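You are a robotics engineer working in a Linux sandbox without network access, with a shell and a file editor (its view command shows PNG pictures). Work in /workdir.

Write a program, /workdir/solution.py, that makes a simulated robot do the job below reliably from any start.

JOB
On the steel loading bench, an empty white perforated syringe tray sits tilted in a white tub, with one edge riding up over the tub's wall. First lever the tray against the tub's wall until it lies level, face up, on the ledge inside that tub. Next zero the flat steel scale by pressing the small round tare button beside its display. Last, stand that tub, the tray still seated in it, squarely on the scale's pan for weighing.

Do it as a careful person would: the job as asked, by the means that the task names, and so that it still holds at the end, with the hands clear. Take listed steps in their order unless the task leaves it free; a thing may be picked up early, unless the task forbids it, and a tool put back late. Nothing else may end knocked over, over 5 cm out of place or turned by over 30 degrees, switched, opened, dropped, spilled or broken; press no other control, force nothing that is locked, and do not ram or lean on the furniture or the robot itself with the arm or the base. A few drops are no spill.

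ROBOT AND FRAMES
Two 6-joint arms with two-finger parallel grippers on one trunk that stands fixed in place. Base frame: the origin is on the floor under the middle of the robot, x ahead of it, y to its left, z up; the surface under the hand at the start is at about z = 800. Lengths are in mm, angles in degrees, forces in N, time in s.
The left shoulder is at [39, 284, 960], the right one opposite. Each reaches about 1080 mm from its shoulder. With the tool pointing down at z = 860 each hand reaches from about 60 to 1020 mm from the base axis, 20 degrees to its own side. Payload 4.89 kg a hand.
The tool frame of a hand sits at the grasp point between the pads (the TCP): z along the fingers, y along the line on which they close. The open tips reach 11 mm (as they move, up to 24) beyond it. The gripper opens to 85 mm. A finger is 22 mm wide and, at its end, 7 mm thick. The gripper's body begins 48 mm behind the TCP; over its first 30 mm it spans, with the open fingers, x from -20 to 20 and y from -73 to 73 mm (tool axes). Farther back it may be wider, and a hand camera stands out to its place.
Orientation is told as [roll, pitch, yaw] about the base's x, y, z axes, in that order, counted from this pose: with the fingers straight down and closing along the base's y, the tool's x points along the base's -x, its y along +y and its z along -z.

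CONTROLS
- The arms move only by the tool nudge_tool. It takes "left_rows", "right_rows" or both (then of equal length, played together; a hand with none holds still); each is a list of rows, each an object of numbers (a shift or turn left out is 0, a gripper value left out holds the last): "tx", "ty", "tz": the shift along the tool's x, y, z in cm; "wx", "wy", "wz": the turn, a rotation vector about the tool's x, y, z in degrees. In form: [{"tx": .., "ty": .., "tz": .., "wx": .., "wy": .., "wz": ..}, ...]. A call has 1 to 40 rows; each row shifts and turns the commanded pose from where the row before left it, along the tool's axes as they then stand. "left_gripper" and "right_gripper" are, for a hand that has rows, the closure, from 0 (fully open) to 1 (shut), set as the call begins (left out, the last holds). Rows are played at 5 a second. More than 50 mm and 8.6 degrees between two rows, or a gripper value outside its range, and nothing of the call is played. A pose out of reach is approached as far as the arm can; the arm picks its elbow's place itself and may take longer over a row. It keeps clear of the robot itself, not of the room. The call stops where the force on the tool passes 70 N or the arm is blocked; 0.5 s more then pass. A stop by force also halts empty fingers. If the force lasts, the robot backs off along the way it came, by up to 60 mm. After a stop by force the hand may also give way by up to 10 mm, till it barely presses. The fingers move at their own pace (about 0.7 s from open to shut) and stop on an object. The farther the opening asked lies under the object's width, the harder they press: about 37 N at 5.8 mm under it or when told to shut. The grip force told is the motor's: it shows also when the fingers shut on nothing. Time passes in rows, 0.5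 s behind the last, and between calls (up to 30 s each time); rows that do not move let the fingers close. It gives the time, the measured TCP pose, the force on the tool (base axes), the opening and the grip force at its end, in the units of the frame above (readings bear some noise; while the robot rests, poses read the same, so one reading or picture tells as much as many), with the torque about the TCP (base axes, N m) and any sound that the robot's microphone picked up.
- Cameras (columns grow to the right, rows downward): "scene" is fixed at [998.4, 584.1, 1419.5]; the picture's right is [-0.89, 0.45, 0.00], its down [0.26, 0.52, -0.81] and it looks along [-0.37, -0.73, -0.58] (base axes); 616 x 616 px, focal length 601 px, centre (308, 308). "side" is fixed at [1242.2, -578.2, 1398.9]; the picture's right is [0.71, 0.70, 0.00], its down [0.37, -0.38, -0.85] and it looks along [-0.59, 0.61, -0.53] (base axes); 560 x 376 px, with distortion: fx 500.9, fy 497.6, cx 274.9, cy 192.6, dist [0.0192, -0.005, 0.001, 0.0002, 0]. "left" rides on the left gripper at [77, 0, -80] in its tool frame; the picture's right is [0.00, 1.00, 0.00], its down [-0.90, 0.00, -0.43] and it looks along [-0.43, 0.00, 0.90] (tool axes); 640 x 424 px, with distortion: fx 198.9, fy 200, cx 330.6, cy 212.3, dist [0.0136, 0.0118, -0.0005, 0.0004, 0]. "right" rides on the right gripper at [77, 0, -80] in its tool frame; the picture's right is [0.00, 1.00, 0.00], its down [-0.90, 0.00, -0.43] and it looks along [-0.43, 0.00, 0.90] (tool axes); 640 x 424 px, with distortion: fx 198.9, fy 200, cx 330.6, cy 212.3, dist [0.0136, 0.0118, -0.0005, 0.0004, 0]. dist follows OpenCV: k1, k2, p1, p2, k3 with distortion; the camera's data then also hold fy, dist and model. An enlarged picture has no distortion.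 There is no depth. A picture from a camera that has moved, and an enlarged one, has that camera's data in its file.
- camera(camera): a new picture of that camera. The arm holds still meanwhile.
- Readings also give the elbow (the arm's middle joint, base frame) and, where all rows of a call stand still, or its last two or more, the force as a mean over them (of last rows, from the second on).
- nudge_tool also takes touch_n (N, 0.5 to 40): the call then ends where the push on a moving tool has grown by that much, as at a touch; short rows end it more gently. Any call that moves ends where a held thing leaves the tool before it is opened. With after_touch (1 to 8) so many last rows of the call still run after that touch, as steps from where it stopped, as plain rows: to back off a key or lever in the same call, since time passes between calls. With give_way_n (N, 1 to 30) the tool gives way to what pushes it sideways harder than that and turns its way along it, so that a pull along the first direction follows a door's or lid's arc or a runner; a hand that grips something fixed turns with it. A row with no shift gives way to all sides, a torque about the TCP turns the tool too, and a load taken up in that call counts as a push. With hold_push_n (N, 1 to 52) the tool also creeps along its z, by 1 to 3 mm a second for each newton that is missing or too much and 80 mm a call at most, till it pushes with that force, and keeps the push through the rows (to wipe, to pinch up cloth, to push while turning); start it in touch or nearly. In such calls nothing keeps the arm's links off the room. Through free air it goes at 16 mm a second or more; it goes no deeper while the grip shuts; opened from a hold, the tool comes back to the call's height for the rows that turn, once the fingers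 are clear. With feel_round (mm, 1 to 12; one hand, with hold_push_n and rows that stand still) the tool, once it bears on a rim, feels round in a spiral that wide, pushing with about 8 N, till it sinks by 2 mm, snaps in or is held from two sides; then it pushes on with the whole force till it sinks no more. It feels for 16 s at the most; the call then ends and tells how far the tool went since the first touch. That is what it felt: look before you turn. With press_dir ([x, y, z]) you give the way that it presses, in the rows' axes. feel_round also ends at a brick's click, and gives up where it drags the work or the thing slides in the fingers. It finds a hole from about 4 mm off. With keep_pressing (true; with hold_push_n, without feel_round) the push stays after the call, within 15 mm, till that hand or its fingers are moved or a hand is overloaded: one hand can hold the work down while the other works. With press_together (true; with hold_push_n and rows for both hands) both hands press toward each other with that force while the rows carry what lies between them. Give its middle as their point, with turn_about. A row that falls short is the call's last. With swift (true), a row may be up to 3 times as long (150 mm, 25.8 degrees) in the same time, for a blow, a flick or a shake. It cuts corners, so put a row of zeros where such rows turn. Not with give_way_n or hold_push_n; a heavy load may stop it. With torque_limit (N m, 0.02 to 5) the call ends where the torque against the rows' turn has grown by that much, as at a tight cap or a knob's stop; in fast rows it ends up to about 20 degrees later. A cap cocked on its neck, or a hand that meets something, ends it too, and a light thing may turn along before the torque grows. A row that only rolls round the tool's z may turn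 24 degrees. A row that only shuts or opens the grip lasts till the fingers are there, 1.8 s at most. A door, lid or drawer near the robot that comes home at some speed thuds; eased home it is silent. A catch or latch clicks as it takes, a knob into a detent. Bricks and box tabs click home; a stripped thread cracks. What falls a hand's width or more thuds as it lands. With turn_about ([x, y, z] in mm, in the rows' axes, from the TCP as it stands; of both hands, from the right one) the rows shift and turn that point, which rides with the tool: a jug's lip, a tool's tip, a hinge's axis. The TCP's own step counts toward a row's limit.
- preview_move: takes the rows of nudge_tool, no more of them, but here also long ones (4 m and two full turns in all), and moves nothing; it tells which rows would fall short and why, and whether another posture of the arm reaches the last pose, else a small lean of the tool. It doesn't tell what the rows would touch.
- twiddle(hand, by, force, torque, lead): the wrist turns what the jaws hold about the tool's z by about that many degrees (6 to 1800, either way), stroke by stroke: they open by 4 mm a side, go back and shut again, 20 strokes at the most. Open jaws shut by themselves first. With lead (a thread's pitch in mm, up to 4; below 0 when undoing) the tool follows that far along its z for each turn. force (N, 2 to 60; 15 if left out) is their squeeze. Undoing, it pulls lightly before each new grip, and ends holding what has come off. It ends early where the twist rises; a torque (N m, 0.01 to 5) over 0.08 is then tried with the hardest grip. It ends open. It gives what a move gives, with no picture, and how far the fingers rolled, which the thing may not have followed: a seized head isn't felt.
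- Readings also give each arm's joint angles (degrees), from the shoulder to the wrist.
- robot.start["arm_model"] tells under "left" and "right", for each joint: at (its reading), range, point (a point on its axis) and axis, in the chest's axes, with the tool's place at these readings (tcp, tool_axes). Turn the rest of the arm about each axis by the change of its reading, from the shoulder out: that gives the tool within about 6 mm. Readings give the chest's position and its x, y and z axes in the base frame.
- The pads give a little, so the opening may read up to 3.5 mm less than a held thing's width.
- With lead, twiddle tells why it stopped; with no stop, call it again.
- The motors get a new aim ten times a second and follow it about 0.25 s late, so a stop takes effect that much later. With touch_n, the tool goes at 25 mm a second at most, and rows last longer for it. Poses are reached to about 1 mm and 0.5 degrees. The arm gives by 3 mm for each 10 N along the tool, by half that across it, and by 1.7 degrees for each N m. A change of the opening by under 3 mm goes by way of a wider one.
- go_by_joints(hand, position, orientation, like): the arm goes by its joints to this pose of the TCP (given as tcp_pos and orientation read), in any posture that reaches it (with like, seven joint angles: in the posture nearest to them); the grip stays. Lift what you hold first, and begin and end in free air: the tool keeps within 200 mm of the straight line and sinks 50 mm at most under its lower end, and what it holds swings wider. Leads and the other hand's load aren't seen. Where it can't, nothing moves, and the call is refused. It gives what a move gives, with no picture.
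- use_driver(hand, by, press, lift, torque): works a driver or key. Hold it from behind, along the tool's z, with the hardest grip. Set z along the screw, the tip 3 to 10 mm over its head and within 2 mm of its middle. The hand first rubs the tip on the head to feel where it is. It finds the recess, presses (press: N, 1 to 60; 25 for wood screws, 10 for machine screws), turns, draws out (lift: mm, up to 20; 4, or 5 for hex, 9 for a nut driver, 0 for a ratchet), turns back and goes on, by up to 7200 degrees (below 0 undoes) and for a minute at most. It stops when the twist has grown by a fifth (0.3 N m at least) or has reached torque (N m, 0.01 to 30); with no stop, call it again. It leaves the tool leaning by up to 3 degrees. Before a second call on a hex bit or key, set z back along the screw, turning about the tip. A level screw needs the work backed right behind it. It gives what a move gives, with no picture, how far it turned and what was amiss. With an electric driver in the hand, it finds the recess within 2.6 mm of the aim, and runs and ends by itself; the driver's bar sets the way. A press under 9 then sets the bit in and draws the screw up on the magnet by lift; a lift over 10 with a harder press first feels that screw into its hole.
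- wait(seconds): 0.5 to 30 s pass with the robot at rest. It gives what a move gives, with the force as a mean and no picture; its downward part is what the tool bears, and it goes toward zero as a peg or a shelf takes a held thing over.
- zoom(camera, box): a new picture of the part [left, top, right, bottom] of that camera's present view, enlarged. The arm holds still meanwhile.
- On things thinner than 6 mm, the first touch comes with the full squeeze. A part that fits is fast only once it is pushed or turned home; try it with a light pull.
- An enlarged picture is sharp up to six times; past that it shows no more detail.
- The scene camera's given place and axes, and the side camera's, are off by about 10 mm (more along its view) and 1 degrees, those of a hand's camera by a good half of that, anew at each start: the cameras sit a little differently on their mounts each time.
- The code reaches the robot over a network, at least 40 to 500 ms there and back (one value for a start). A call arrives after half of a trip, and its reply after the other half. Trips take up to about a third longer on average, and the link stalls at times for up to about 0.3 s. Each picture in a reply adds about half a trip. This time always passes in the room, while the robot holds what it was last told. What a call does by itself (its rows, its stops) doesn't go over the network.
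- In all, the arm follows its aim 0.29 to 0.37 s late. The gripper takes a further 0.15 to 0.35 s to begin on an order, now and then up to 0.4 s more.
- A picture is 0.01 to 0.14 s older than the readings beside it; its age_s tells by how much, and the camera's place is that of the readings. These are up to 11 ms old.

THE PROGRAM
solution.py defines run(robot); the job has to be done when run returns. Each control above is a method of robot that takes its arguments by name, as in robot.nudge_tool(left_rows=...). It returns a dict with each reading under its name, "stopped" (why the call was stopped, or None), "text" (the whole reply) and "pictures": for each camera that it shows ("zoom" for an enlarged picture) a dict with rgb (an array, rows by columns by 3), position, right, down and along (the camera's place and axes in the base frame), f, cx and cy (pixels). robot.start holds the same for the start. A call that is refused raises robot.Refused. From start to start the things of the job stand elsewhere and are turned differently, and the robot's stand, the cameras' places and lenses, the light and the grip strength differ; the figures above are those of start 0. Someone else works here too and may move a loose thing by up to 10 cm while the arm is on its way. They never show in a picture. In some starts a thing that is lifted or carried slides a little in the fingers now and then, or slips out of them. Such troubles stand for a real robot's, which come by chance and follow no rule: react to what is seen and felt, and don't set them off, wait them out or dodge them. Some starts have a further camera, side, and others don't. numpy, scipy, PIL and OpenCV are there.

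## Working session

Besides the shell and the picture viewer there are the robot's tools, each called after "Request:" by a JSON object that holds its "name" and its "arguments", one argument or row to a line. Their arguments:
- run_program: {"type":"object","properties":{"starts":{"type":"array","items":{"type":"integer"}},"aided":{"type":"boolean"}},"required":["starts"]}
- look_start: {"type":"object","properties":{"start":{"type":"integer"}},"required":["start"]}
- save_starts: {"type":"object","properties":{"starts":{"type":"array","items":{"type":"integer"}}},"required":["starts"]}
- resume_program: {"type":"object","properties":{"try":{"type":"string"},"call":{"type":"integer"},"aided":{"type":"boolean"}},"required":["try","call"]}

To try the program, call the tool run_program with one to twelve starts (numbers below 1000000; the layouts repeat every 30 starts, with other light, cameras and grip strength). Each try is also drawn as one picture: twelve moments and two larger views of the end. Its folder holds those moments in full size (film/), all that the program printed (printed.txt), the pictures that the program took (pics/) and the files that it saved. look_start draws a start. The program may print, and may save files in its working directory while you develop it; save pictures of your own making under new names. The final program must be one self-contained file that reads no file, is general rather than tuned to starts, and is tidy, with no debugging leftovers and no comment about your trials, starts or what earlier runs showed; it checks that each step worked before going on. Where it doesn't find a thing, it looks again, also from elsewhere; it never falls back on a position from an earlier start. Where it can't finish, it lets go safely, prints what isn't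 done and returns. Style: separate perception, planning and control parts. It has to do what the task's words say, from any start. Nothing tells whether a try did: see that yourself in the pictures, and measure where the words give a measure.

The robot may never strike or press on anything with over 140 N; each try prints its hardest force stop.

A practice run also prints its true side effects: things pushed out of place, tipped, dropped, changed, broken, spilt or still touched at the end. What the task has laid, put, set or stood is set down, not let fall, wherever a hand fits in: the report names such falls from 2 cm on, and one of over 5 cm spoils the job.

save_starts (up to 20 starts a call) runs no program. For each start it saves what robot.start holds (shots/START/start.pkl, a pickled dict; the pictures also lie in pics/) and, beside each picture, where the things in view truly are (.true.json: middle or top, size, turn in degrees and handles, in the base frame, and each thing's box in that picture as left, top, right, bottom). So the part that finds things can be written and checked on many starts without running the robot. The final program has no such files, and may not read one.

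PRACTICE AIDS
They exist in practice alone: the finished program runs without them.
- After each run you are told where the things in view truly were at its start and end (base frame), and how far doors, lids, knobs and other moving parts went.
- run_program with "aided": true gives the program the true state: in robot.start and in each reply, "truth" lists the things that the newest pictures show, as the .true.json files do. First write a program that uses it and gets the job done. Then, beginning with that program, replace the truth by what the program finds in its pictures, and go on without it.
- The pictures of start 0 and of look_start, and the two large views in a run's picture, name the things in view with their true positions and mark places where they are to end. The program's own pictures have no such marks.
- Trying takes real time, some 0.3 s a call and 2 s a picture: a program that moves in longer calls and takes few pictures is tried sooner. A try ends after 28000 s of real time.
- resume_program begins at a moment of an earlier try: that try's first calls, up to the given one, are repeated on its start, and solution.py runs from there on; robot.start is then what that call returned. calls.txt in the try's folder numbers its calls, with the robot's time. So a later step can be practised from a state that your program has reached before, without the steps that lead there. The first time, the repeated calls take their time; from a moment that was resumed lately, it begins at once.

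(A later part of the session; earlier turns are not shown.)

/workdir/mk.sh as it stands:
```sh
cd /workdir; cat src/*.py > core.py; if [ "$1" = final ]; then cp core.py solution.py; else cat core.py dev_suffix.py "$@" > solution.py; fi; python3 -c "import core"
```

```bash
cd /workdir && sed -n 420,840p solution.py
```

```text
    Gives the pose and the mounts, or None if the views disagree or leave the pose open.
    """
    guess = sightings[0].pose
    sightings = [facing(sighting, guess[:3, 0]) for sighting in sightings]
    cameras = sorted(cameras_of(sightings))
    leeway = np.tile([20.0, 20.0, 20.0, 2.0, 2.0, 2.0], len(cameras))

    def unpack(vector):
        poses = [from_vector(part) for part in vector.reshape(-1, 6)]
        return guess @ poses[0], dict(zip(cameras, poses[1:]))

    def misses(vector):
        pose, mounts = unpack(vector)
        return [view.project(apply(pose, holes), view.stated_pose @ mounts[view.camera]) - pixels
                for view, _, _, holes, pixels in sightings]

    def residuals(vector):
        return np.concatenate([np.concatenate(misses(vector)).ravel(), vector[6:] / leeway])

    fit = least_squares(residuals, np.zeros(6 + len(leeway)), loss="soft_l1", f_scale=0.5, max_nfev=60)
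    worst_view = max(np.median(np.linalg.norm(miss, axis=1)) for miss in misses(fit.x))
    mm_per_pixel = np.sqrt(np.trace(np.linalg.pinv(fit.jac.T @ fit.jac)[:3, :3]))
    return unpack(fit.x) if worst_view < 2.5 and mm_per_pixel < 4.0 else None


# ---- The scale -----------------------------------------------------------------------

def outline_points(outline, margin=0.0, inset=0.0, count=12):
    """Points along the four sides of a rectangle grown by margin, short of its corners."""
    x0, x1, y0, y1 = outline
    xs, ys = np.linspace(x0 + inset, x1 - inset, count), np.linspace(y0 + inset, y1 - inset, count)
    sides = [(x0 - margin, ys), (x1 + margin, ys), (xs, y0 - margin), (xs, y1 + margin)]
    return np.array([np.stack(np.broadcast_arrays(x, y, 0.0), axis=-1) for x, y in sides])


def greenness(patch):
    return patch.colour[..., 1] - 0.5 * (patch.colour[..., 0] + patch.colour[..., 2])


def correlation(samples, template):
    samples, template = samples - samples.mean(axis=-1, keepdims=True), template - template.mean()
    return samples @ template / (np.linalg.norm(samples, axis=-1) * np.linalg.norm(template) + 1e-9)


def spot_scales(view, near, half_size):
    """Rough poses for the likeliest pairs of a dark spot and a printed window, green or just pale."""
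    patch = Patch(view, shift(*near), half_size, 1.0)
    green, grey = patch.blurred(greenness(patch), 2.0), patch.blurred(patch.grey, 1.0)
    pale = cv2.morphologyEx(grey, cv2.MORPH_CLOSE, cv2.getStructuringElement(cv2.MORPH_ELLIPSE, (29, 29)))
    spots = patch.blurred(pale - grey, 6.0) - patch.blurred(pale - grey, 14.0)
    strip = np.array([(x, y, 0.0) for x in range(-22, 23, 4) for y in range(-60, 61, 4)])
    window = (abs(strip[:, 0]) < 12) & (abs(strip[:, 1]) < 30)
    printed = (abs(strip[:, 0]) < 8) & (abs(strip[:, 1]) < 18)
    placings = [turn("z", yaw) @ shift(*-BUTTON) for yaw in range(-180, 180, 2)]
    strips = np.array([apply(placing, strip + DISPLAY_MIDDLE) for placing in placings])
    found = []
    for button in patch.peaks(spots, 8.0, 0.03)[:250]:
        tint, light = (patch.sample(image, strips + button) for image in (green, pale))
        match = np.maximum(correlation(tint, window * 1.0), 0.9 * correlation(light, window * 1.0))
        index = np.argmax(match)
        shade = patch.sample(grey, strips[index] + button)
        ink = np.median(shade[window]) - shade[printed].min()
        if match[index] > 0.55 and ink > 0.06 and np.median(tint[index][window]) < 0.18:
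            score = match[index] + min(patch.sample(spots, button[None])[0], 0.15)
            found.append((score, patch.frame @ shift(*button) @ placings[index]))
    return [pose for _, pose in sorted(found, key=lambda entry: -entry[0])[:4]]


def refine_scale(view, pose):
    """Centres the button, then turns the scale about it till its edges fit; None if they don't."""
    patch = Patch(view, pose @ shift(*BUTTON), 30.0, 0.4)
    discs = np.max([patch.dark_discs(BUTTON_RADIUS * size) for size in (0.94, 1.0, 1.06)], axis=0)
    centre, fit = patch.peak_near(discs, np.zeros(3), 15.0)
    if fit < 0.4:
        return None
    patch = Patch(view, pose @ shift(*centre), (200.0, 150.0), 0.8)
    gradients = [patch.edges(patch.colour[..., channel], 0.02) for channel in range(3)]
    across = [patch.blurred(np.mean([abs(pair[axis]) for pair in gradients], axis=0), 0.8) for axis in (0, 1)]
    outlines = outline_points(DISPLAY_OUTLINE, inset=2.0, count=30), outline_points(SCALE_OUTLINE, -0.5, 25.0, 60)

    def edge_fit(candidate):
        return np.mean([patch.sample(across[index // 2], apply(candidate, side)).mean()
                        for outline in outlines for index, side in enumerate(outline)])

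    best = max((shift(*BUTTON) @ turn("z", yaw) @ shift(*-BUTTON) for yaw in np.arange(-12.0, 12.0, 0.1)),
               key=edge_fit)
    return patch.frame @ best if edge_fit(best) > 0.18 else None


def find_scale(view, near):
    """The scale's pose, if the view shows it not far from this one."""
    for rough in spot_scales(view, apply(near, PANEL_MIDDLE), 220.0):
        scale = refine_scale(view, rough)
        if scale is not None and not differ(near, scale, 160.0, 30.0):
            return scale
    return None


def display_reads_zero(view, scale):
    """Whether the display shows just a ring-shaped digit and its unit; None if it can't be read."""
    patch = Patch(view, scale @ shift(*DISPLAY_MIDDLE), (11.5, 29.0), 0.25)
    ground, ink = np.percentile(patch.grey, [70, 2])
    if ground - ink < 0.15 or not patch.seen.all():
        return None
    labels, count = ndimage.label(patch.grey < (ground + ink) / 2 + 0.1 * (ground - ink))
    glyphs = [labels == label for label in range(1, count + 1)]
    glyphs = [glyph for glyph in glyphs if glyph.sum() * patch.step ** 2 > 5.0]
    if len(glyphs) < 2:
        return None
    digit = max(glyphs, key=lambda glyph: np.nonzero(glyph)[1].mean())
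    eyes, eye_count = ndimage.label(ndimage.binary_fill_holes(digit) & ~digit)
    return bool(len(glyphs) == 2 and eye_count == 1
                and np.ptp(np.nonzero(eyes)[0]) > 0.5 * np.ptp(np.nonzero(digit)[0]))


# ======================================================================================
# Planning
# ======================================================================================

SIDE = {"left": 1.0, "right": -1.0}
UPPER_ARM, FOREARM, WRIST_LINK, WRIST_OFFSET, WRIST_TO_TCP = 425.0, 392.0, 100.0, 134.0, 242.0
SPAN_LIMITS = (200.0, 803.0)          # of upper arm and forearm together
ROLL_LIMIT = 160.0
BODY_CLEARANCE = 305.0                # between shoulder and wrist
ARM_CLEARANCE = 150.0                 # between the middle lines of the two arms

LOOK_ABOVE_AXIS = 14.0                # keeps what a hand looks at clear of its fingers
GRIP_DEPTH = 22.5                     # finger tips under the rim, still above the tray's plate
GRIP_ENTRY = 14.5                     # so much higher, the tips are above the tray's block
GRIP_HOVER = 40.0
CARRY_HEIGHT = 46.0                   # the tub's underside above the bench
RUN_IN = 260.0                        # the tub comes in along the scale's axis from this far
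PAN_MIDDLE = np.zeros(3)

GripOption = namedtuple("GripOption", "cost grip poses")


def tool_attitude(yaw, lean=0.0):
    """Fingers down and leaning forward along yaw, with the camera behind them."""
    return turn("z", yaw) @ turn("y", -lean) @ TOOL_DOWN


def rest_pose(hand):
    return shift(420.0, 560.0 * SIDE[hand], NOMINAL_BENCH_Z + 330.0) @ tool_attitude(0.0)


class Arms:
    """What the two arms reach with their elbows up."""

    def __init__(self, start):
        chest = np.array(start["chest position"])
        self.base = {hand: chest + start["arm_model"][hand]["point"][0] for hand in HANDS}

    def bearing(self, hand, point):
        return np.degrees(np.arctan2(point[1] - self.base[hand][1], point[0] - self.base[hand][0]))

    def nearest_first(self, point):
        return sorted(HANDS, key=lambda hand: np.linalg.norm(point - self.base[hand]))

    def skeleton(self, hand, pose):
        """The arm's middle line from shoulder to TCP, or None if the pose is out of reach."""
        base, along = self.base[hand], pose[:3, 2]
        wrist = pose[:3, 3] - WRIST_TO_TCP * along
        radius = np.linalg.norm((wrist - base)[:2])
        if radius < 1.3 * WRIST_OFFSET or np.linalg.norm(wrist - base) < BODY_CLEARANCE:
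            return None
        heading = self.bearing(hand, wrist) + SIDE[hand] * np.degrees(np.arcsin(WRIST_OFFSET / radius))
        ahead, normal, up = turn("z", heading)[:3, :3].T
        link = np.cross(along, normal)
        link /= np.linalg.norm(link)
        knuckle = wrist - WRIST_LINK * link
        out, rise = (knuckle - base) @ ahead, (knuckle - base) @ up
        span = np.hypot(out, rise)
        if not SPAN_LIMITS[0] < span < SPAN_LIMITS[1] or -pose[:3, 0] @ link < np.cos(np.radians(ROLL_LIMIT)):
            return None
        slope = np.arctan2(rise, out) + np.arccos((span ** 2 + UPPER_ARM ** 2 - FOREARM ** 2) / (2 * span * UPPER_ARM))
        elbow = base + UPPER_ARM * (np.cos(slope) * ahead + np.sin(slope) * up)
        inward = -SIDE[hand] * WRIST_OFFSET * normal
        return np.array([base + inward, elbow + inward, elbow, knuckle - inward, knuckle, wrist, pose[:3, 3]])

    def reaches(self, hand, *poses):
        return all(self.skeleton(hand, pose) is not None for pose in poses)

    def fit_together(self, *poses):
        """Whether both hands reach their poses with room between the arms."""
        lines = [self.skeleton(hand, pose) for hand, pose in zip(HANDS, poses)]
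        if any(line is None for line in lines):
            return False
        left, right = (np.linspace(line[:-1], line[1:], 9).reshape(-1, 3) for line in lines)
        return cdist(left, right).min() > ARM_CLEARANCE

    def free_paths(self, starts, goals, stride=45.0, swing=7.0):
        """Straight paths of equal length on which no wrist rolls past its end."""
        ends = {}
        for hand in goals:
            ends[hand] = []
            for pose in (starts[hand], goals[hand]):
                angles = Rotation.from_matrix((pose @ TOOL_DOWN)[:3, :3]).as_euler("xyz", degrees=True)
                bearing = self.bearing(hand, pose[:3, 3])
                angles[2] = bearing + wrapped(angles[2] - bearing)
                ends[hand].append(np.r_[pose[:3, 3], angles])
        count = 1 + int(max(max(np.linalg.norm((b - a)[:3]) / stride, np.linalg.norm((b - a)[3:]) / swing)
                            for a, b in ends.values()))
        steps = {hand: np.linspace(*ends[hand], count + 1)[1:] for hand in goals}
        return {hand: [shift(*step[:3]) @ turn("xyz", step[3:]) @ TOOL_DOWN for step in steps[hand]] for hand in goals}


def plan_look(arms, hand, target, swing, slant, distance):
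    """A tool pose whose camera sees the target from about this side, slant and distance."""
    for share, extra in itertools.product((1.0, 0.5, 0.0), (0.0, 1.0, 2.0, 3.0, 4.0)):
        yaw = arms.bearing(hand, target) + share * swing
        angle = min(slant + 10.0 * extra, 55.0)
        camera = target - (distance + 40.0 * extra) * tool_attitude(yaw, angle)[:3, 2]
        lean = angle + LOOK_ABOVE_AXIS - HAND_CAMERA_PITCH
        pose = shift(*camera) @ tool_attitude(yaw, lean) @ shift(*-HAND_CAMERA_AT)
        if arms.reaches(hand, pose):
            return pose
    return None


def plan_calibration(arms, middle, twist):
    """Hands and poses that view the tray from sides different enough to tell how the cameras sit.

    The nearer hand looks first and last, so its views disagree if the tray is moved meanwhile.
    """
    near, far = arms.nearest_first(middle)
    for hand, swing, slant, aside in ((near, -45, 42, 0), (far, 0, 32, 0), (far, 0, 50, 0),
                                      (near, 0, 25, -70), (near, 0, 25, 70), (near, 45, 42, 0)):
        target = middle + aside * turn("z", arms.bearing(hand, middle))[:3, 1]
        pose = plan_look(arms, hand, target, swing + twist, slant, 270.0)
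        if pose is not None:
            yield hand, pose


def downhill(tray):
    return tray if tray[2, 0] <= 0 else tray @ HALF_TURN


def low_edge(tray):
    """The middle of the tray's lower edge, which rests on the ledge."""
    return apply(downhill(tray), [TRAY_HALF_LENGTH, 0.0, -TRAY_HEIGHT])


def plan_lever(arms, tray, overrun):
    """The hand, hover pose and stroke that work the tray over the wall onto the ledge.

    The shut fingers bear on the raised end of the block. The tray's underside stays on the
    wall and its low edge on the ledge, so it turns about the wall as it goes.
    """
    tray = downhill(tray)
    ledge = shift(*low_edge(tray)) @ turn("z", yaw_of(tray))
    rise = RIM_HEIGHT - LEDGE_HEIGHT
    last = np.sqrt((2 * TRAY_HALF_LENGTH) ** 2 - rise ** 2)
    from_wall = min(rise / np.tan(max(np.arcsin(-tray[2, 0]), 0.01)), last)
    contact = [-TRAY_HALF_LENGTH - BLOCK_HALF_LENGTH, 0.0, TRAY_HEIGHT - BLOCK_HEIGHT + 6.5]
    tips = [apply(shift(travel) @ turn("y", np.degrees(np.arctan2(rise, from_wall + travel))), contact)
            for travel in np.arange(0.0, last - from_wall + overrun, 3.0)]
    tips.insert(0, tips[0] + [-8.0, 0.0, 8.0 * rise / from_wall])
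    for hand in arms.nearest_first(tray[:3, 3]):
        ahead = abs(wrapped(yaw_of(tray) - arms.bearing(hand, tray[:3, 3]))) < 110.0
        tool = shift(-FINGER_HALF_WIDTH, 0.0, TIP_REACH) @ tool_attitude(0.0 if ahead else 180.0)
        stroke = [ledge @ shift(*tip) @ tool for tip in tips]
        hover = shift(z=45.0) @ stroke[0]
        if arms.reaches(hand, hover, shift(z=45.0) @ stroke[-1]):
            return hand, hover, stroke
    return None


def plan_press(arms, scale):
    """The hand, its hover pose and the pose at which its shut finger tips just touch the button."""
    button = apply(scale @ shift(z=BUTTON_HEIGHT), BUTTON)
    for lean, hand in itertools.product((0.0, 12.0, 24.0), arms.nearest_first(button)):
        heel = FINGER_HALF_WIDTH if lean else 0.0
        pose = shift(*button) @ tool_attitude(arms.bearing(hand, button), lean) @ shift(-heel, 0.0, -TIP_REACH)
        hover = shift(z=90.0) @ pose
        if arms.reaches(hand, hover, pose):
            return hand, hover, pose
    return None


def tub_under(tray):
    """The pose of the tub in which this tray is seated."""
    return tray @ shift(z=-SEATED_HEIGHT)


def tray_in(tub):
    return tub @ shift(z=SEATED_HEIGHT)


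def rim_grip(hand, along, lean):
    """The tool's pose, in the tub's frame, astride the long wall on that hand's side."""
    lowest = TIP_REACH * np.cos(np.radians(lean)) + FINGER_HALF_WIDTH * abs(np.sin(np.radians(lean)))
    return shift(along, SIDE[hand] * RIM_HALF_SPACING, RIM_HEIGHT - GRIP_DEPTH + lowest) @ tool_attitude(0.0, lean)


def backed_off(grip):
    return shift(z=GRIP_ENTRY) @ grip @ shift(z=-GRIP_HOVER)


def grip_depth(grip):
    """How far the finger tips reach under the rim."""
    return RIM_HEIGHT - min(apply(grip, [side * FINGER_HALF_WIDTH, 0.0, TIP_REACH])[2] for side in (-1, 1))


def carry_route(tub, scale, spot):
    """The tub's waypoints to above a spot in the scale's frame, clear of what flanks the scale."""
    relative = between(scale, tub)
    x, y = relative[:2, 3]
    in_line = x > -RUN_IN and abs(y - spot[1]) < 60.0 and abs(yaw_of(relative)) < 25.0
    entry = shift(min(x, spot[0]), spot[1]) if in_line else shift(-RUN_IN)
    height = scale[2, 3] - SCALE_HEIGHT + CARRY_HEIGHT
    return [level_pose(pose, height) for pose in (tub, scale @ entry, scale @ shift(*spot))]


def grip_options(arms, hand, waypoints):
    """The rim grips with which this hand can follow the tub, each with the tool's poses on the way."""
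    path = waypoints[:1] + subdivide(waypoints, 80.0, 15.0)
    for along, lean in itertools.product(range(0, -91, -15), range(0, 36, 7)):
        grip = rim_grip(hand, along, lean)
        poses = [backed_off(path[-1] @ grip), backed_off(path[0] @ grip)] + [pose @ grip for pose in path]
        if arms.reaches(hand, *poses):
            yield GripOption(abs(along) / 2 + abs(lean - 14) / 10, grip, poses)


def plan_carry(arms, tub, scale, spot):
    """The tub's pose, either way round, and the two rim grips that take it to the spot; or None."""
    plans = []
    for frame in (tub, tub @ HALF_TURN):
        swing = abs(yaw_of(between(scale, frame)))
        if swing < 135.0:
            waypoints = [frame, *carry_route(frame, scale, spot), scale @ shift(*spot)]
            pairs = itertools.product(*(grip_options(arms, hand, waypoints) for hand in HANDS))
            plans += [(left.cost + right.cost + swing / 5, frame, left, right) for left, right in pairs]
    for _, frame, left, right in sorted(plans, key=lambda plan: plan[0]):
        if all(arms.fit_together(*poses) for poses in zip(left.poses, right.poses)):
            return frame, {"left": left.grip, "right": right.grip}
    return None


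def plan_drag(arms, tub, scale, spot):
    """The tub's pose, one hand's grip, and a place nearby from which both hands can carry it; or None."""
    hand = arms.nearest_first(tub[:3, 3])[0]
    tub = min((tub, tub @ HALF_TURN), key=lambda frame: abs(yaw_of(between(scale, frame))))
    toward = (scale @ shift(-RUN_IN) - tub)[:2, 3]
    for share in (0.25, 0.5, 0.75, 1.0):
        goal = shift(*(share * 160.0 * toward / np.linalg.norm(toward))) @ tub
        goal = goal @ turn("z", share * yaw_of(between(tub, scale)))
        options = list(grip_options(arms, hand, [tub, goal]))
        if options and all(plan_carry(arms, blend(tub, goal, part), scale, spot) for part in (0.7, 1.0)):
            return tub, {hand: min(options, key=lambda option: option.cost).grip}, goal
    return None


# ======================================================================================
# Control
# ======================================================================================

MOST_ROWS = 40
WIDE_STRADDLE = 32.0
NARROW_STRADDLE = 17.0                # the inner finger fits between the wall and the tray's block
RIM_GAPS = (7.0, 16.0)                # what the opening reads with the flange in the fingers
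LEAST_GRIP_DEPTH = 7.0


class Failure(Exception):
    """A step that could not be done."""


class Hands:
    """Plays tool poses as rows and keeps track of the commanded poses."""

    def __init__(self, robot, arms):
        self.robot, self.arms = robot, arms
        self.readings = robot.start
        self.aim = {hand: self.measured(hand) for hand in HANDS}
        self.clicks = 0

    def measured(self, hand):
        place, angles = self.readings[hand + "_tcp_pos"], self.readings[hand + "_orientation"]
        return shift(*place) @ turn("xyz", angles) @ TOOL_DOWN

    def holds_rim(self, hand):
        gap, squeeze = self.readings[hand + "_finger_gap"], self.readings[hand + "_grip_force"]
        return RIM_GAPS[0] < gap < RIM_GAPS[1] and squeeze > 5.0

    def rows(self, paths):
        def row(first, second):
            step = to_vector(between(first, second)) / [10, 10, 10, 1, 1, 1]
            return dict(zip(("tx", "ty", "tz", "wx", "wy", "wz"), step.tolist()))

        return {hand + "_rows": list(map(row, [self.aim[hand], *path], path)) for hand, path in paths.items()}

    def can_play(self, paths):
        sparse = {hand: path[::-1 - len(path) // MOST_ROWS][::-1] for hand, path in paths.items()}
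        return "fall short" not in self.robot.preview_move(**self.rows(sparse))["text"]

    def play(self, paths, opening=None, **options):
        """Plays equally long lists of poses. Tells whether the hands got to their ends."""
        if opening is not None:
            options.update({hand + "_gripper": 1.0 - opening / FULL_OPENING for hand in paths})
        for first in range(0, max(map(len, paths.values())), MOST_ROWS):
            part = {hand: path[first:first + MOST_ROWS] for hand, path in paths.items()}
            self.readings = self.robot.nudge_tool(**self.rows(part), **options)
            self.clicks += "click" in str(self.readings.get("heard"))
            stopped = bool(self.readings["stopped"])
            arrived = not stopped
            for hand, path in part.items():
                reached = self.measured(hand)
                self.aim[hand] = nearest_on_path([self.aim[hand], *path], reached) if stopped else path[-1]
                if differ(self.aim[hand], reached, 10.0, 4.0):
                    self.aim[hand], arrived = reached, False
            if not arrived:
                return False
        return True

    def straight(self, goals, stride, **options):
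        count = max(step_count(self.aim[hand], goal, stride, 4.0) for hand, goal in goals.items())
        return self.play({hand: [blend(self.aim[hand], goal, (index + 1) / count) for index in range(count)]
                          for hand, goal in goals.items()}, **options)
```

```bash
cd /workdir && sed -n 840,1260p solution.py
```

```text
    def lift(self, hands, height, stride, **options):
        return self.straight({hand: shift(z=height) @ self.aim[hand] for hand in hands}, stride, **options)

    def set_opening(self, hands, opening):
        self.play({hand: [self.aim[hand]] * 5 for hand in hands}, opening)

    def travel(self, goals, opening=None):
        """Goes through free air and comes to rest."""
        for _ in range(3):
            paths = self.arms.free_paths(self.aim, goals)
            if self.play({hand: path + path[-1:] * 2 for hand, path in paths.items()}, opening):
                return
            if self.readings["stopped"]:
                break
        raise Failure("a hand could not get to its place")

    def rise(self, hands, height):
        """Lifts the hands that are under this height, drawing back those that are stretched out."""
        goals = {}
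        for hand in hands:
            pose = self.aim[hand]
            if pose[2, 3] < height - 1.0:
                back = -turn("z", self.arms.bearing(hand, pose[:3, 3]))[:2, 0]
                tries = [shift(*(back * distance), height - pose[2, 3]) @ pose for distance in range(0, 121, 15)]
                goals[hand] = next((goal for goal in tries if self.arms.reaches(hand, goal)), tries[0])
        if goals:
            self.straight(goals, 25.0)

    def park(self, hands=HANDS):
        away = [hand for hand in hands if differ(self.aim[hand], rest_pose(hand), 5.0, 5.0)]
        if away:
            self.rise(away, NOMINAL_BENCH_Z + 220.0)
            self.travel({hand: rest_pose(hand) for hand in away})

    def travel_alone(self, hand, goal, opening):
        """Moves the other hand out of the way and comes to the goal from above."""
        self.park([other for other in HANDS if other != hand])
        self.rise([hand], NOMINAL_BENCH_Z + 190.0)
        self.travel({hand: goal}, opening)


class Carrier:
    """Holds the tub by its long walls and moves it as one body."""

    def __init__(self, hands, grips):
        self.hands, self.grips = hands, grips

    def pose(self):
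        """Where the tub is, if it has not slid in the fingers."""
        poses = [self.hands.aim[hand] @ np.linalg.inv(grip) for hand, grip in self.grips.items()]
        return blend(poses[0], poses[-1], 0.5)

    def holds(self):
        return all(self.hands.holds_rim(hand) and grip_depth(grip) > LEAST_GRIP_DEPTH
                   for hand, grip in self.grips.items())

    def allow_for_slide(self, seen_tub):
        """Takes the grips to be what a picture shows. Tells whether the tub had slid."""
        slid = differ(self.pose(), seen_tub, 3.0, 1.3)
        if slid:
            self.grips = {hand: between(seen_tub, self.hands.aim[hand]) for hand in self.grips}
        return slid

    def hover(self, tub):
        goals = {hand: backed_off(tub @ grip) for hand, grip in self.grips.items()}
        self.hands.park()
        self.hands.travel(goals, WIDE_STRADDLE)

    def take(self, tub):
        """Straddles the walls, narrows the fingers so that they pass the tray's block, and grips."""
        entries = {hand: shift(z=GRIP_ENTRY) @ tub @ grip for hand, grip in self.grips.items()}
        if not self.hands.straight(entries, 4.0, touch_n=5.0):
            return False
        self.hands.set_opening(self.grips, NARROW_STRADDLE)
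        self.hands.lift(self.grips, -GRIP_ENTRY, 2.0, touch_n=5.0)
        self.hands.set_opening(self.grips, 0.0)
        return self.holds()

    def move(self, goal):
        """Tells whether the tub got there and is still held well."""
        path = subdivide([self.pose(), goal, goal], 12.0, 3.0)
        paths = {hand: [pose @ grip for pose in path] for hand, grip in self.grips.items()}
        return self.holds() and self.hands.can_play(paths) and self.hands.play(paths) and self.holds()

    def set_down(self, pan_z):
        """Lowers what is held until it bears on something: slowly from just above the pan's height."""
        holders = [hand for hand in self.grips if self.hands.holds_rim(hand)]
        if holders and self.hands.lift(holders, min(pan_z + 8.0 - self.pose()[2, 3], 0.0), 3.0, touch_n=4.0):
            self.hands.lift(holders, -CARRY_HEIGHT, 0.8, touch_n=4.0)

    def let_go(self):
        self.hands.set_opening(self.grips, NARROW_STRADDLE)
        self.hands.lift(self.grips, GRIP_ENTRY, 4.0)
        self.hands.set_opening(self.grips, WIDE_STRADDLE)
        self.hands.straight({hand: self.hands.aim[hand] @ shift(z=-GRIP_HOVER) for hand in self.grips}, 10.0)


class Eyes:
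    """Takes pictures, hands them to the perception and keeps the cameras' calibration."""

    def __init__(self, robot, arms, hands):
        self.robot, self.arms, self.hands = robot, arms, hands
        self.mounts = {}
        self.bench_z = NOMINAL_BENCH_Z
        self.fixed = [camera for camera in ("scene", "side") if camera in robot.start["pictures"]]

    def view_of(self, camera, picture):
        return View(camera, picture, self.mounts.get(camera, np.eye(4)))

    def whole(self, camera):
        return self.view_of(camera, self.robot.camera(camera=camera)["pictures"][camera])

    def close_up(self, camera, target, radius):
        """An enlarged view of the surroundings of a point, or None if that is out of sight."""
        view = self.view_of(camera, self.robot.start["pictures"][camera])
        if camera in HANDS:
            view.pose = self.hands.measured(camera) @ HAND_CAMERA @ self.mounts.get(camera, np.eye(4))
        if not view.contains(view.project(target)):
            return None
        ring = [apply(turn("z", yaw), [radius, 0.0, z]) for yaw in range(0, 360, 30) for z in (-20.0, 20.0)]
        pixels, size = view.project(target + np.array(ring)), view.log_rgb.shape[1::-1]
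        box = np.r_[np.maximum(pixels.min(axis=0), 0), np.minimum(pixels.max(axis=0), size)]
        return self.view_of(camera, self.robot.zoom(camera=camera, box=box.astype(int).tolist())["pictures"]["zoom"])

    def aim_hand(self, hand, target, swing, slant, distance):
        pose = plan_look(self.arms, hand, target, swing, slant, distance)
        if pose is not None:
            self.hands.travel_alone(hand, pose, FULL_OPENING)
        return pose is not None

    def survey(self):
        """Views of the whole bench: from the fixed cameras first, then from the hands."""
        for camera in self.fixed:
            yield self.whole(camera)
        for x, y, slant in ((550.0, 200.0, 20.0), (800.0, 50.0, 30.0), (750.0, 400.0, 30.0)):
            for hand in HANDS:
                if self.aim_hand(hand, np.array([x, y * SIDE[hand], self.bench_z]), 0.0, slant, 480.0):
                    yield self.whole(hand)

    # ---- The tray --------------------------------------------------------------------

    def sight_tray(self, camera, near, radius=180.0):
        view = self.close_up(camera, near, radius)
        for sighting in find_trays(view, near, radius + 100.0) if view else []:
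            if sighting.count >= 45 and np.linalg.norm(sighting.pose[:3, 3] - near) < 250.0:
                return sighting
        return None

    def search_tilted_tray(self):
        for view in self.survey():
            for sighting in find_trays(view, (650.0, 0.0, self.bench_z + 105.0), (450.0, 800.0)):
                if sighting.count >= 70 and tilt_of(sighting.pose) > 5.0:
                    return sighting.pose
        raise Failure("no tilted tray was found")

    def sight_tray_all_round(self, middle, twist):
        """Sightings from the hands, between two from each fixed camera that tell if the tray stayed put."""
        sightings = []
        for hand, pose in plan_calibration(self.arms, middle, twist):
            self.hands.travel_alone(hand, pose, FULL_OPENING)
            wanted = [hand] + [camera for camera in self.fixed if camera not in cameras_of(sightings)]
            sightings += filter(None, [self.sight_tray(camera, middle) for camera in wanted])
        sightings += filter(None, [self.sight_tray(camera, middle) for camera in self.fixed])
        return sightings

    def calibrate_on_tray(self):
        """Views the tilted tray from several sides, learns how the cameras sit, and gives its pose."""
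        for twist in (0.0, 15.0, -15.0, 30.0):
            sightings = self.sight_tray_all_round(self.search_tilted_tray()[:3, 3], twist)
            result = calibrate(sightings) if cameras_of(sightings).issuperset(HANDS) else None
            if result:
                tray, self.mounts = result
                self.bench_z = low_edge(tray)[2] - LEDGE_HEIGHT
                return tray
            self.hands.park()
        raise Failure("the views of the tray did not agree")

    def glance_at_tray(self, near, cameras):
        """The tray's pose from the first of these cameras that shows it, or None. No arm moves."""
        for camera in cameras:
            sighting = self.sight_tray(camera, near[:3, 3]) if camera in self.mounts else None
            if sighting:
                return facing(sighting, near[:3, 0]).pose
        return None

    def locate_tray(self, near):
        """Takes a hand's camera to where the tray is expected and measures its pose."""
        middle = near[:3, 3]
        for hand in self.arms.nearest_first(middle):
            for swing, slant, distance in ((0.0, 35.0, 280.0), (30.0, 25.0, 400.0), (-30.0, 25.0, 400.0)):
                if self.aim_hand(hand, middle, swing, slant, distance):
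                    sighting = self.sight_tray(hand, middle, 0.7 * distance)
                    if sighting:
                        return sighting.pose
        raise Failure("the tray is out of sight")

    # ---- The scale -------------------------------------------------------------------

    def glance_at_scale(self, near, cameras):
        """The scale's pose from the first of these cameras that shows it, or None. No arm moves."""
        for camera in cameras:
            view = self.close_up(camera, apply(near, PANEL_MIDDLE), 170.0) if camera in self.mounts else None
            scale = find_scale(view, near) if view else None
            if scale is not None:
                return scale
        return None

    def inspect_scale(self, near):
        """Takes a hand's camera to where the display is expected; the scale's pose, or None."""
        button = apply(near, BUTTON)
        hand = self.arms.nearest_first(button)[0]
        for swing, slant in ((0.0, 25.0), (30.0, 40.0), (-30.0, 10.0)):
            scale = self.glance_at_scale(near, [hand]) if self.aim_hand(hand, button, swing, slant, 310.0) else None
            if scale is not None:
                return scale
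        return None

    def locate_scale(self, near):
        """Measures the scale's pose, searching the bench if it is not where it last was."""
        scale = None if near is None else self.inspect_scale(near)
        if scale is not None:
            return scale
        self.hands.park()
        for view in self.survey():
            for rough in spot_scales(view, (700.0, 0.0, self.bench_z + SCALE_HEIGHT), (450.0, 800.0)):
                confirmed = self.glance_at_scale(rough, [view.camera])
                scale = None if confirmed is None else self.inspect_scale(confirmed)
                if scale is not None:
                    return scale
        raise Failure("the scale was not found")

    def display_shows_load(self, scale):
        """Whether the display can be read, and no camera reads zero on it."""
        middle, legible = apply(scale, DISPLAY_MIDDLE), False
        for camera in self.arms.nearest_first(apply(scale, BUTTON))[:1] + self.fixed:
            view = self.close_up(camera, middle, 60.0) if camera in self.mounts else None
            zero = display_reads_zero(view, scale) if view else None
            if zero:
                return False
            legible = legible or zero is not None
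        return legible


class Job:
    """The three steps, each repeated until a check shows that it worked."""

    def __init__(self, robot):
        self.arms = Arms(robot.start)
        self.hands = Hands(robot, self.arms)
        self.eyes = Eyes(robot, self.arms, self.hands)
        self.tray = None
        self.scale = None

    def tray_has_moved(self, cameras):
        """Looks whether the tray is still where it was measured, and notes where else it is."""
        seen = self.eyes.glance_at_tray(self.tray, cameras)
        moved = seen is not None and differ(self.tray, seen, 5.0, 2.5)
        if moved:
            self.tray = seen
        return moved

    def scale_has_moved(self, cameras):
        """Looks whether the scale is still where it was measured, and notes where else it is."""
        seen = self.eyes.glance_at_scale(self.scale, cameras)
        moved = seen is not None and differ(self.scale @ shift(*BUTTON), seen @ shift(*BUTTON), 7.0, 6.0)
        if moved:
            self.scale = seen
        return moved

    # ---- Step 1: lever the tray onto the ledge ---------------------------------------

    def seat_tray(self):
        self.tray = self.eyes.calibrate_on_tray()
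        for overrun in (7.0, 8.0, 10.0, 12.0):
            self.lever_once(overrun)
            self.tray = self.eyes.locate_tray(self.tray)
            if self.tray_lies_level(self.eyes.bench_z):
                return
        raise Failure("the tray still rides on the wall")

    def tray_lies_level(self, ground_z):
        """Whether the tray lies level on the ledge of a tub that stands at this height."""
        return tilt_of(self.tray) < 1.5 and abs(tub_under(self.tray)[2, 3] - ground_z) < 4.0

    def lever_once(self, overrun):
        plan = plan_lever(self.arms, self.tray, overrun)
        if plan is None:
            raise Failure("the tray is out of reach")
        hand, hover, stroke = plan
        self.hands.travel_alone(hand, hover, 0.0)
        if self.tray_has_moved([*self.eyes.fixed, hand]):
            return
        if self.hands.straight({hand: stroke[0]}, 5.0, touch_n=5.0):
            self.hands.play({hand: stroke[1:]}, touch_n=10.0)
            self.tray = shift(*(self.hands.aim[hand] - stroke[1])[:3, 3]) @ self.tray

    # ---- Step 2: zero the scale ------------------------------------------------------

    def tare_scale(self):
        self.scale = self.eyes.locate_scale(self.scale)
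        for push in (8.0, 8.0, 12.0, 16.0):
            clicks = self.hands.clicks
            self.press_once(push)
            self.scale = self.eyes.locate_scale(self.scale)
            if self.hands.clicks > clicks and not self.eyes.display_shows_load(self.scale):
                return
        raise Failure("the tare button did not take")

    def press_once(self, push):
        plan = plan_press(self.arms, self.scale)
        if plan is None:
            raise Failure("the tare button is out of reach")
        hand, hover, contact = plan
        self.hands.travel_alone(hand, hover, 0.0)
        if self.scale_has_moved([hand, *self.eyes.fixed]):
            return
        if self.hands.straight({hand: shift(z=25.0) @ contact}, 10.0, touch_n=5.0):
            heights = [20.0, 15.0, 10.0, 7.0, *np.arange(5.0, -13.0, -1.0)]
            self.hands.play({hand: [shift(z=height) @ contact for height in heights]}, touch_n=push)
        self.hands.straight({hand: hover}, 15.0)

    # ---- Step 3: stand the tub on the pan --------------------------------------------

    def weigh_tub(self):
        """Stands the tub on the pan. If it came down on the button on its way, the scale is zeroed anew."""
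        self.tray = self.eyes.locate_tray(self.tray)
        on_bench = between(self.scale, tub_under(self.tray))[:3, 3]
        for _ in range(3):
            clicks = self.hands.clicks
            self.move_tub(PAN_MIDDLE)
            if self.hands.clicks == clicks:
                return
            self.move_tub(on_bench)
            self.tare_scale()
        raise Failure("the tub keeps upsetting the scale's zero")

    def move_tub(self, spot):
        """Stands the tub, square to the scale, on a spot given in the scale's frame."""
        for _ in range(8):
            plan = plan_carry(self.arms, tub_under(self.tray), self.scale, spot)
            if plan:
                self.carry_once(*plan, spot)
            else:
                self.drag_once(spot)
            self.hands.park()
            seen = self.eyes.inspect_scale(self.scale)
            self.scale = self.scale if seen is None else seen
            self.tray = self.eyes.locate_tray(self.tray)
            if self.tub_stands_at(self.scale @ shift(*spot)):
                return
        raise Failure("the tub does not stand squarely in its place")

    def tub_stands_at(self, place):
        offset = between(place, tub_under(self.tray))
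        centred = np.all(abs(offset[:2, 3]) < 7.0)
        return centred and abs(wrapped(yaw_of(offset), 180.0)) < 3.0 and self.tray_lies_level(place[2, 3])

    def carry_once(self, tub, grips, spot):
        carrier = Carrier(self.hands, grips)
        carrier.hover(tub)
        if self.tray_has_moved([*grips, *self.eyes.fixed]):
            return
        try:
            route = carry_route(tub, self.scale, spot)
            if carrier.take(tub) and self.follow(carrier, route[:-1]):
                moved = self.scale_has_moved(self.eyes.fixed)
                self.follow(carrier, carry_route(carrier.pose(), self.scale, spot) if moved else route[-1:])
        finally:
            self.put_down(carrier)

    def drag_once(self, spot):
        """Slides the tub along the bench to where both hands can take it."""
        plan = plan_drag(self.arms, tub_under(self.tray), self.scale, spot)
        if plan is None:
            raise Failure("the hands cannot take the tub to its place")
        tub, grips, goal = plan
        carrier = Carrier(self.hands, grips)
        carrier.hover(tub)
        try:
            if carrier.take(tub):
                carrier.move(goal)
        finally:
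            self.put_down(carrier)

    def follow(self, carrier, route):
        """Carries the tub in short legs and looks after each how it hangs. False if the hold fails."""
        for waypoint in subdivide([carrier.pose(), *route], 135.0, 30.0):
            for _ in range(3):
                if not carrier.move(waypoint):
                    return False
                seen = self.eyes.glance_at_tray(tray_in(waypoint), [*HANDS, *self.eyes.fixed])
                if seen is None or not carrier.allow_for_slide(tub_under(seen)):
                    break
        return True

    def put_down(self, carrier):
        carrier.set_down(self.scale[2, 3])
        self.tray = tray_in(level_pose(carrier.pose(), self.scale[2, 3]))
        carrier.let_go()


def run(robot):
    job = Job(robot)
    steps = {"seating the tray": job.seat_tray, "zeroing the scale": job.tare_scale,
             "standing the tub on the pan": job.weigh_tub}
    for index, step in enumerate(steps.values()):
        try:
            step()
        except (Failure, robot.Refused) as trouble:
            print(f"Not done: {', '.join(list(steps)[index:])} ({trouble}).")
            break
    else:
        print("The tray is seated, the scale is zeroed and the tub stands on its pan.")
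    try:
        job.hands.park()
    except (Failure, robot.Refused) as trouble:
        print(f"Not done: drawing the hands back ({trouble}).")
```

```bash
cd /workdir && sed -i '/^TUB_INNER_HALF_LENGTH/d' src/a_head.py && sh mk.sh final && wc -l solution.py && grep -n "truth\|open(\|pickle\|imwrite\|\.save(" solution.py; python3 -m pyflakes solution.py 2>/dev/null; md5sum solution.py
```

```text
1256 solution.py
cb04f1e8d5f558771d49581635db1720  solution.py
```

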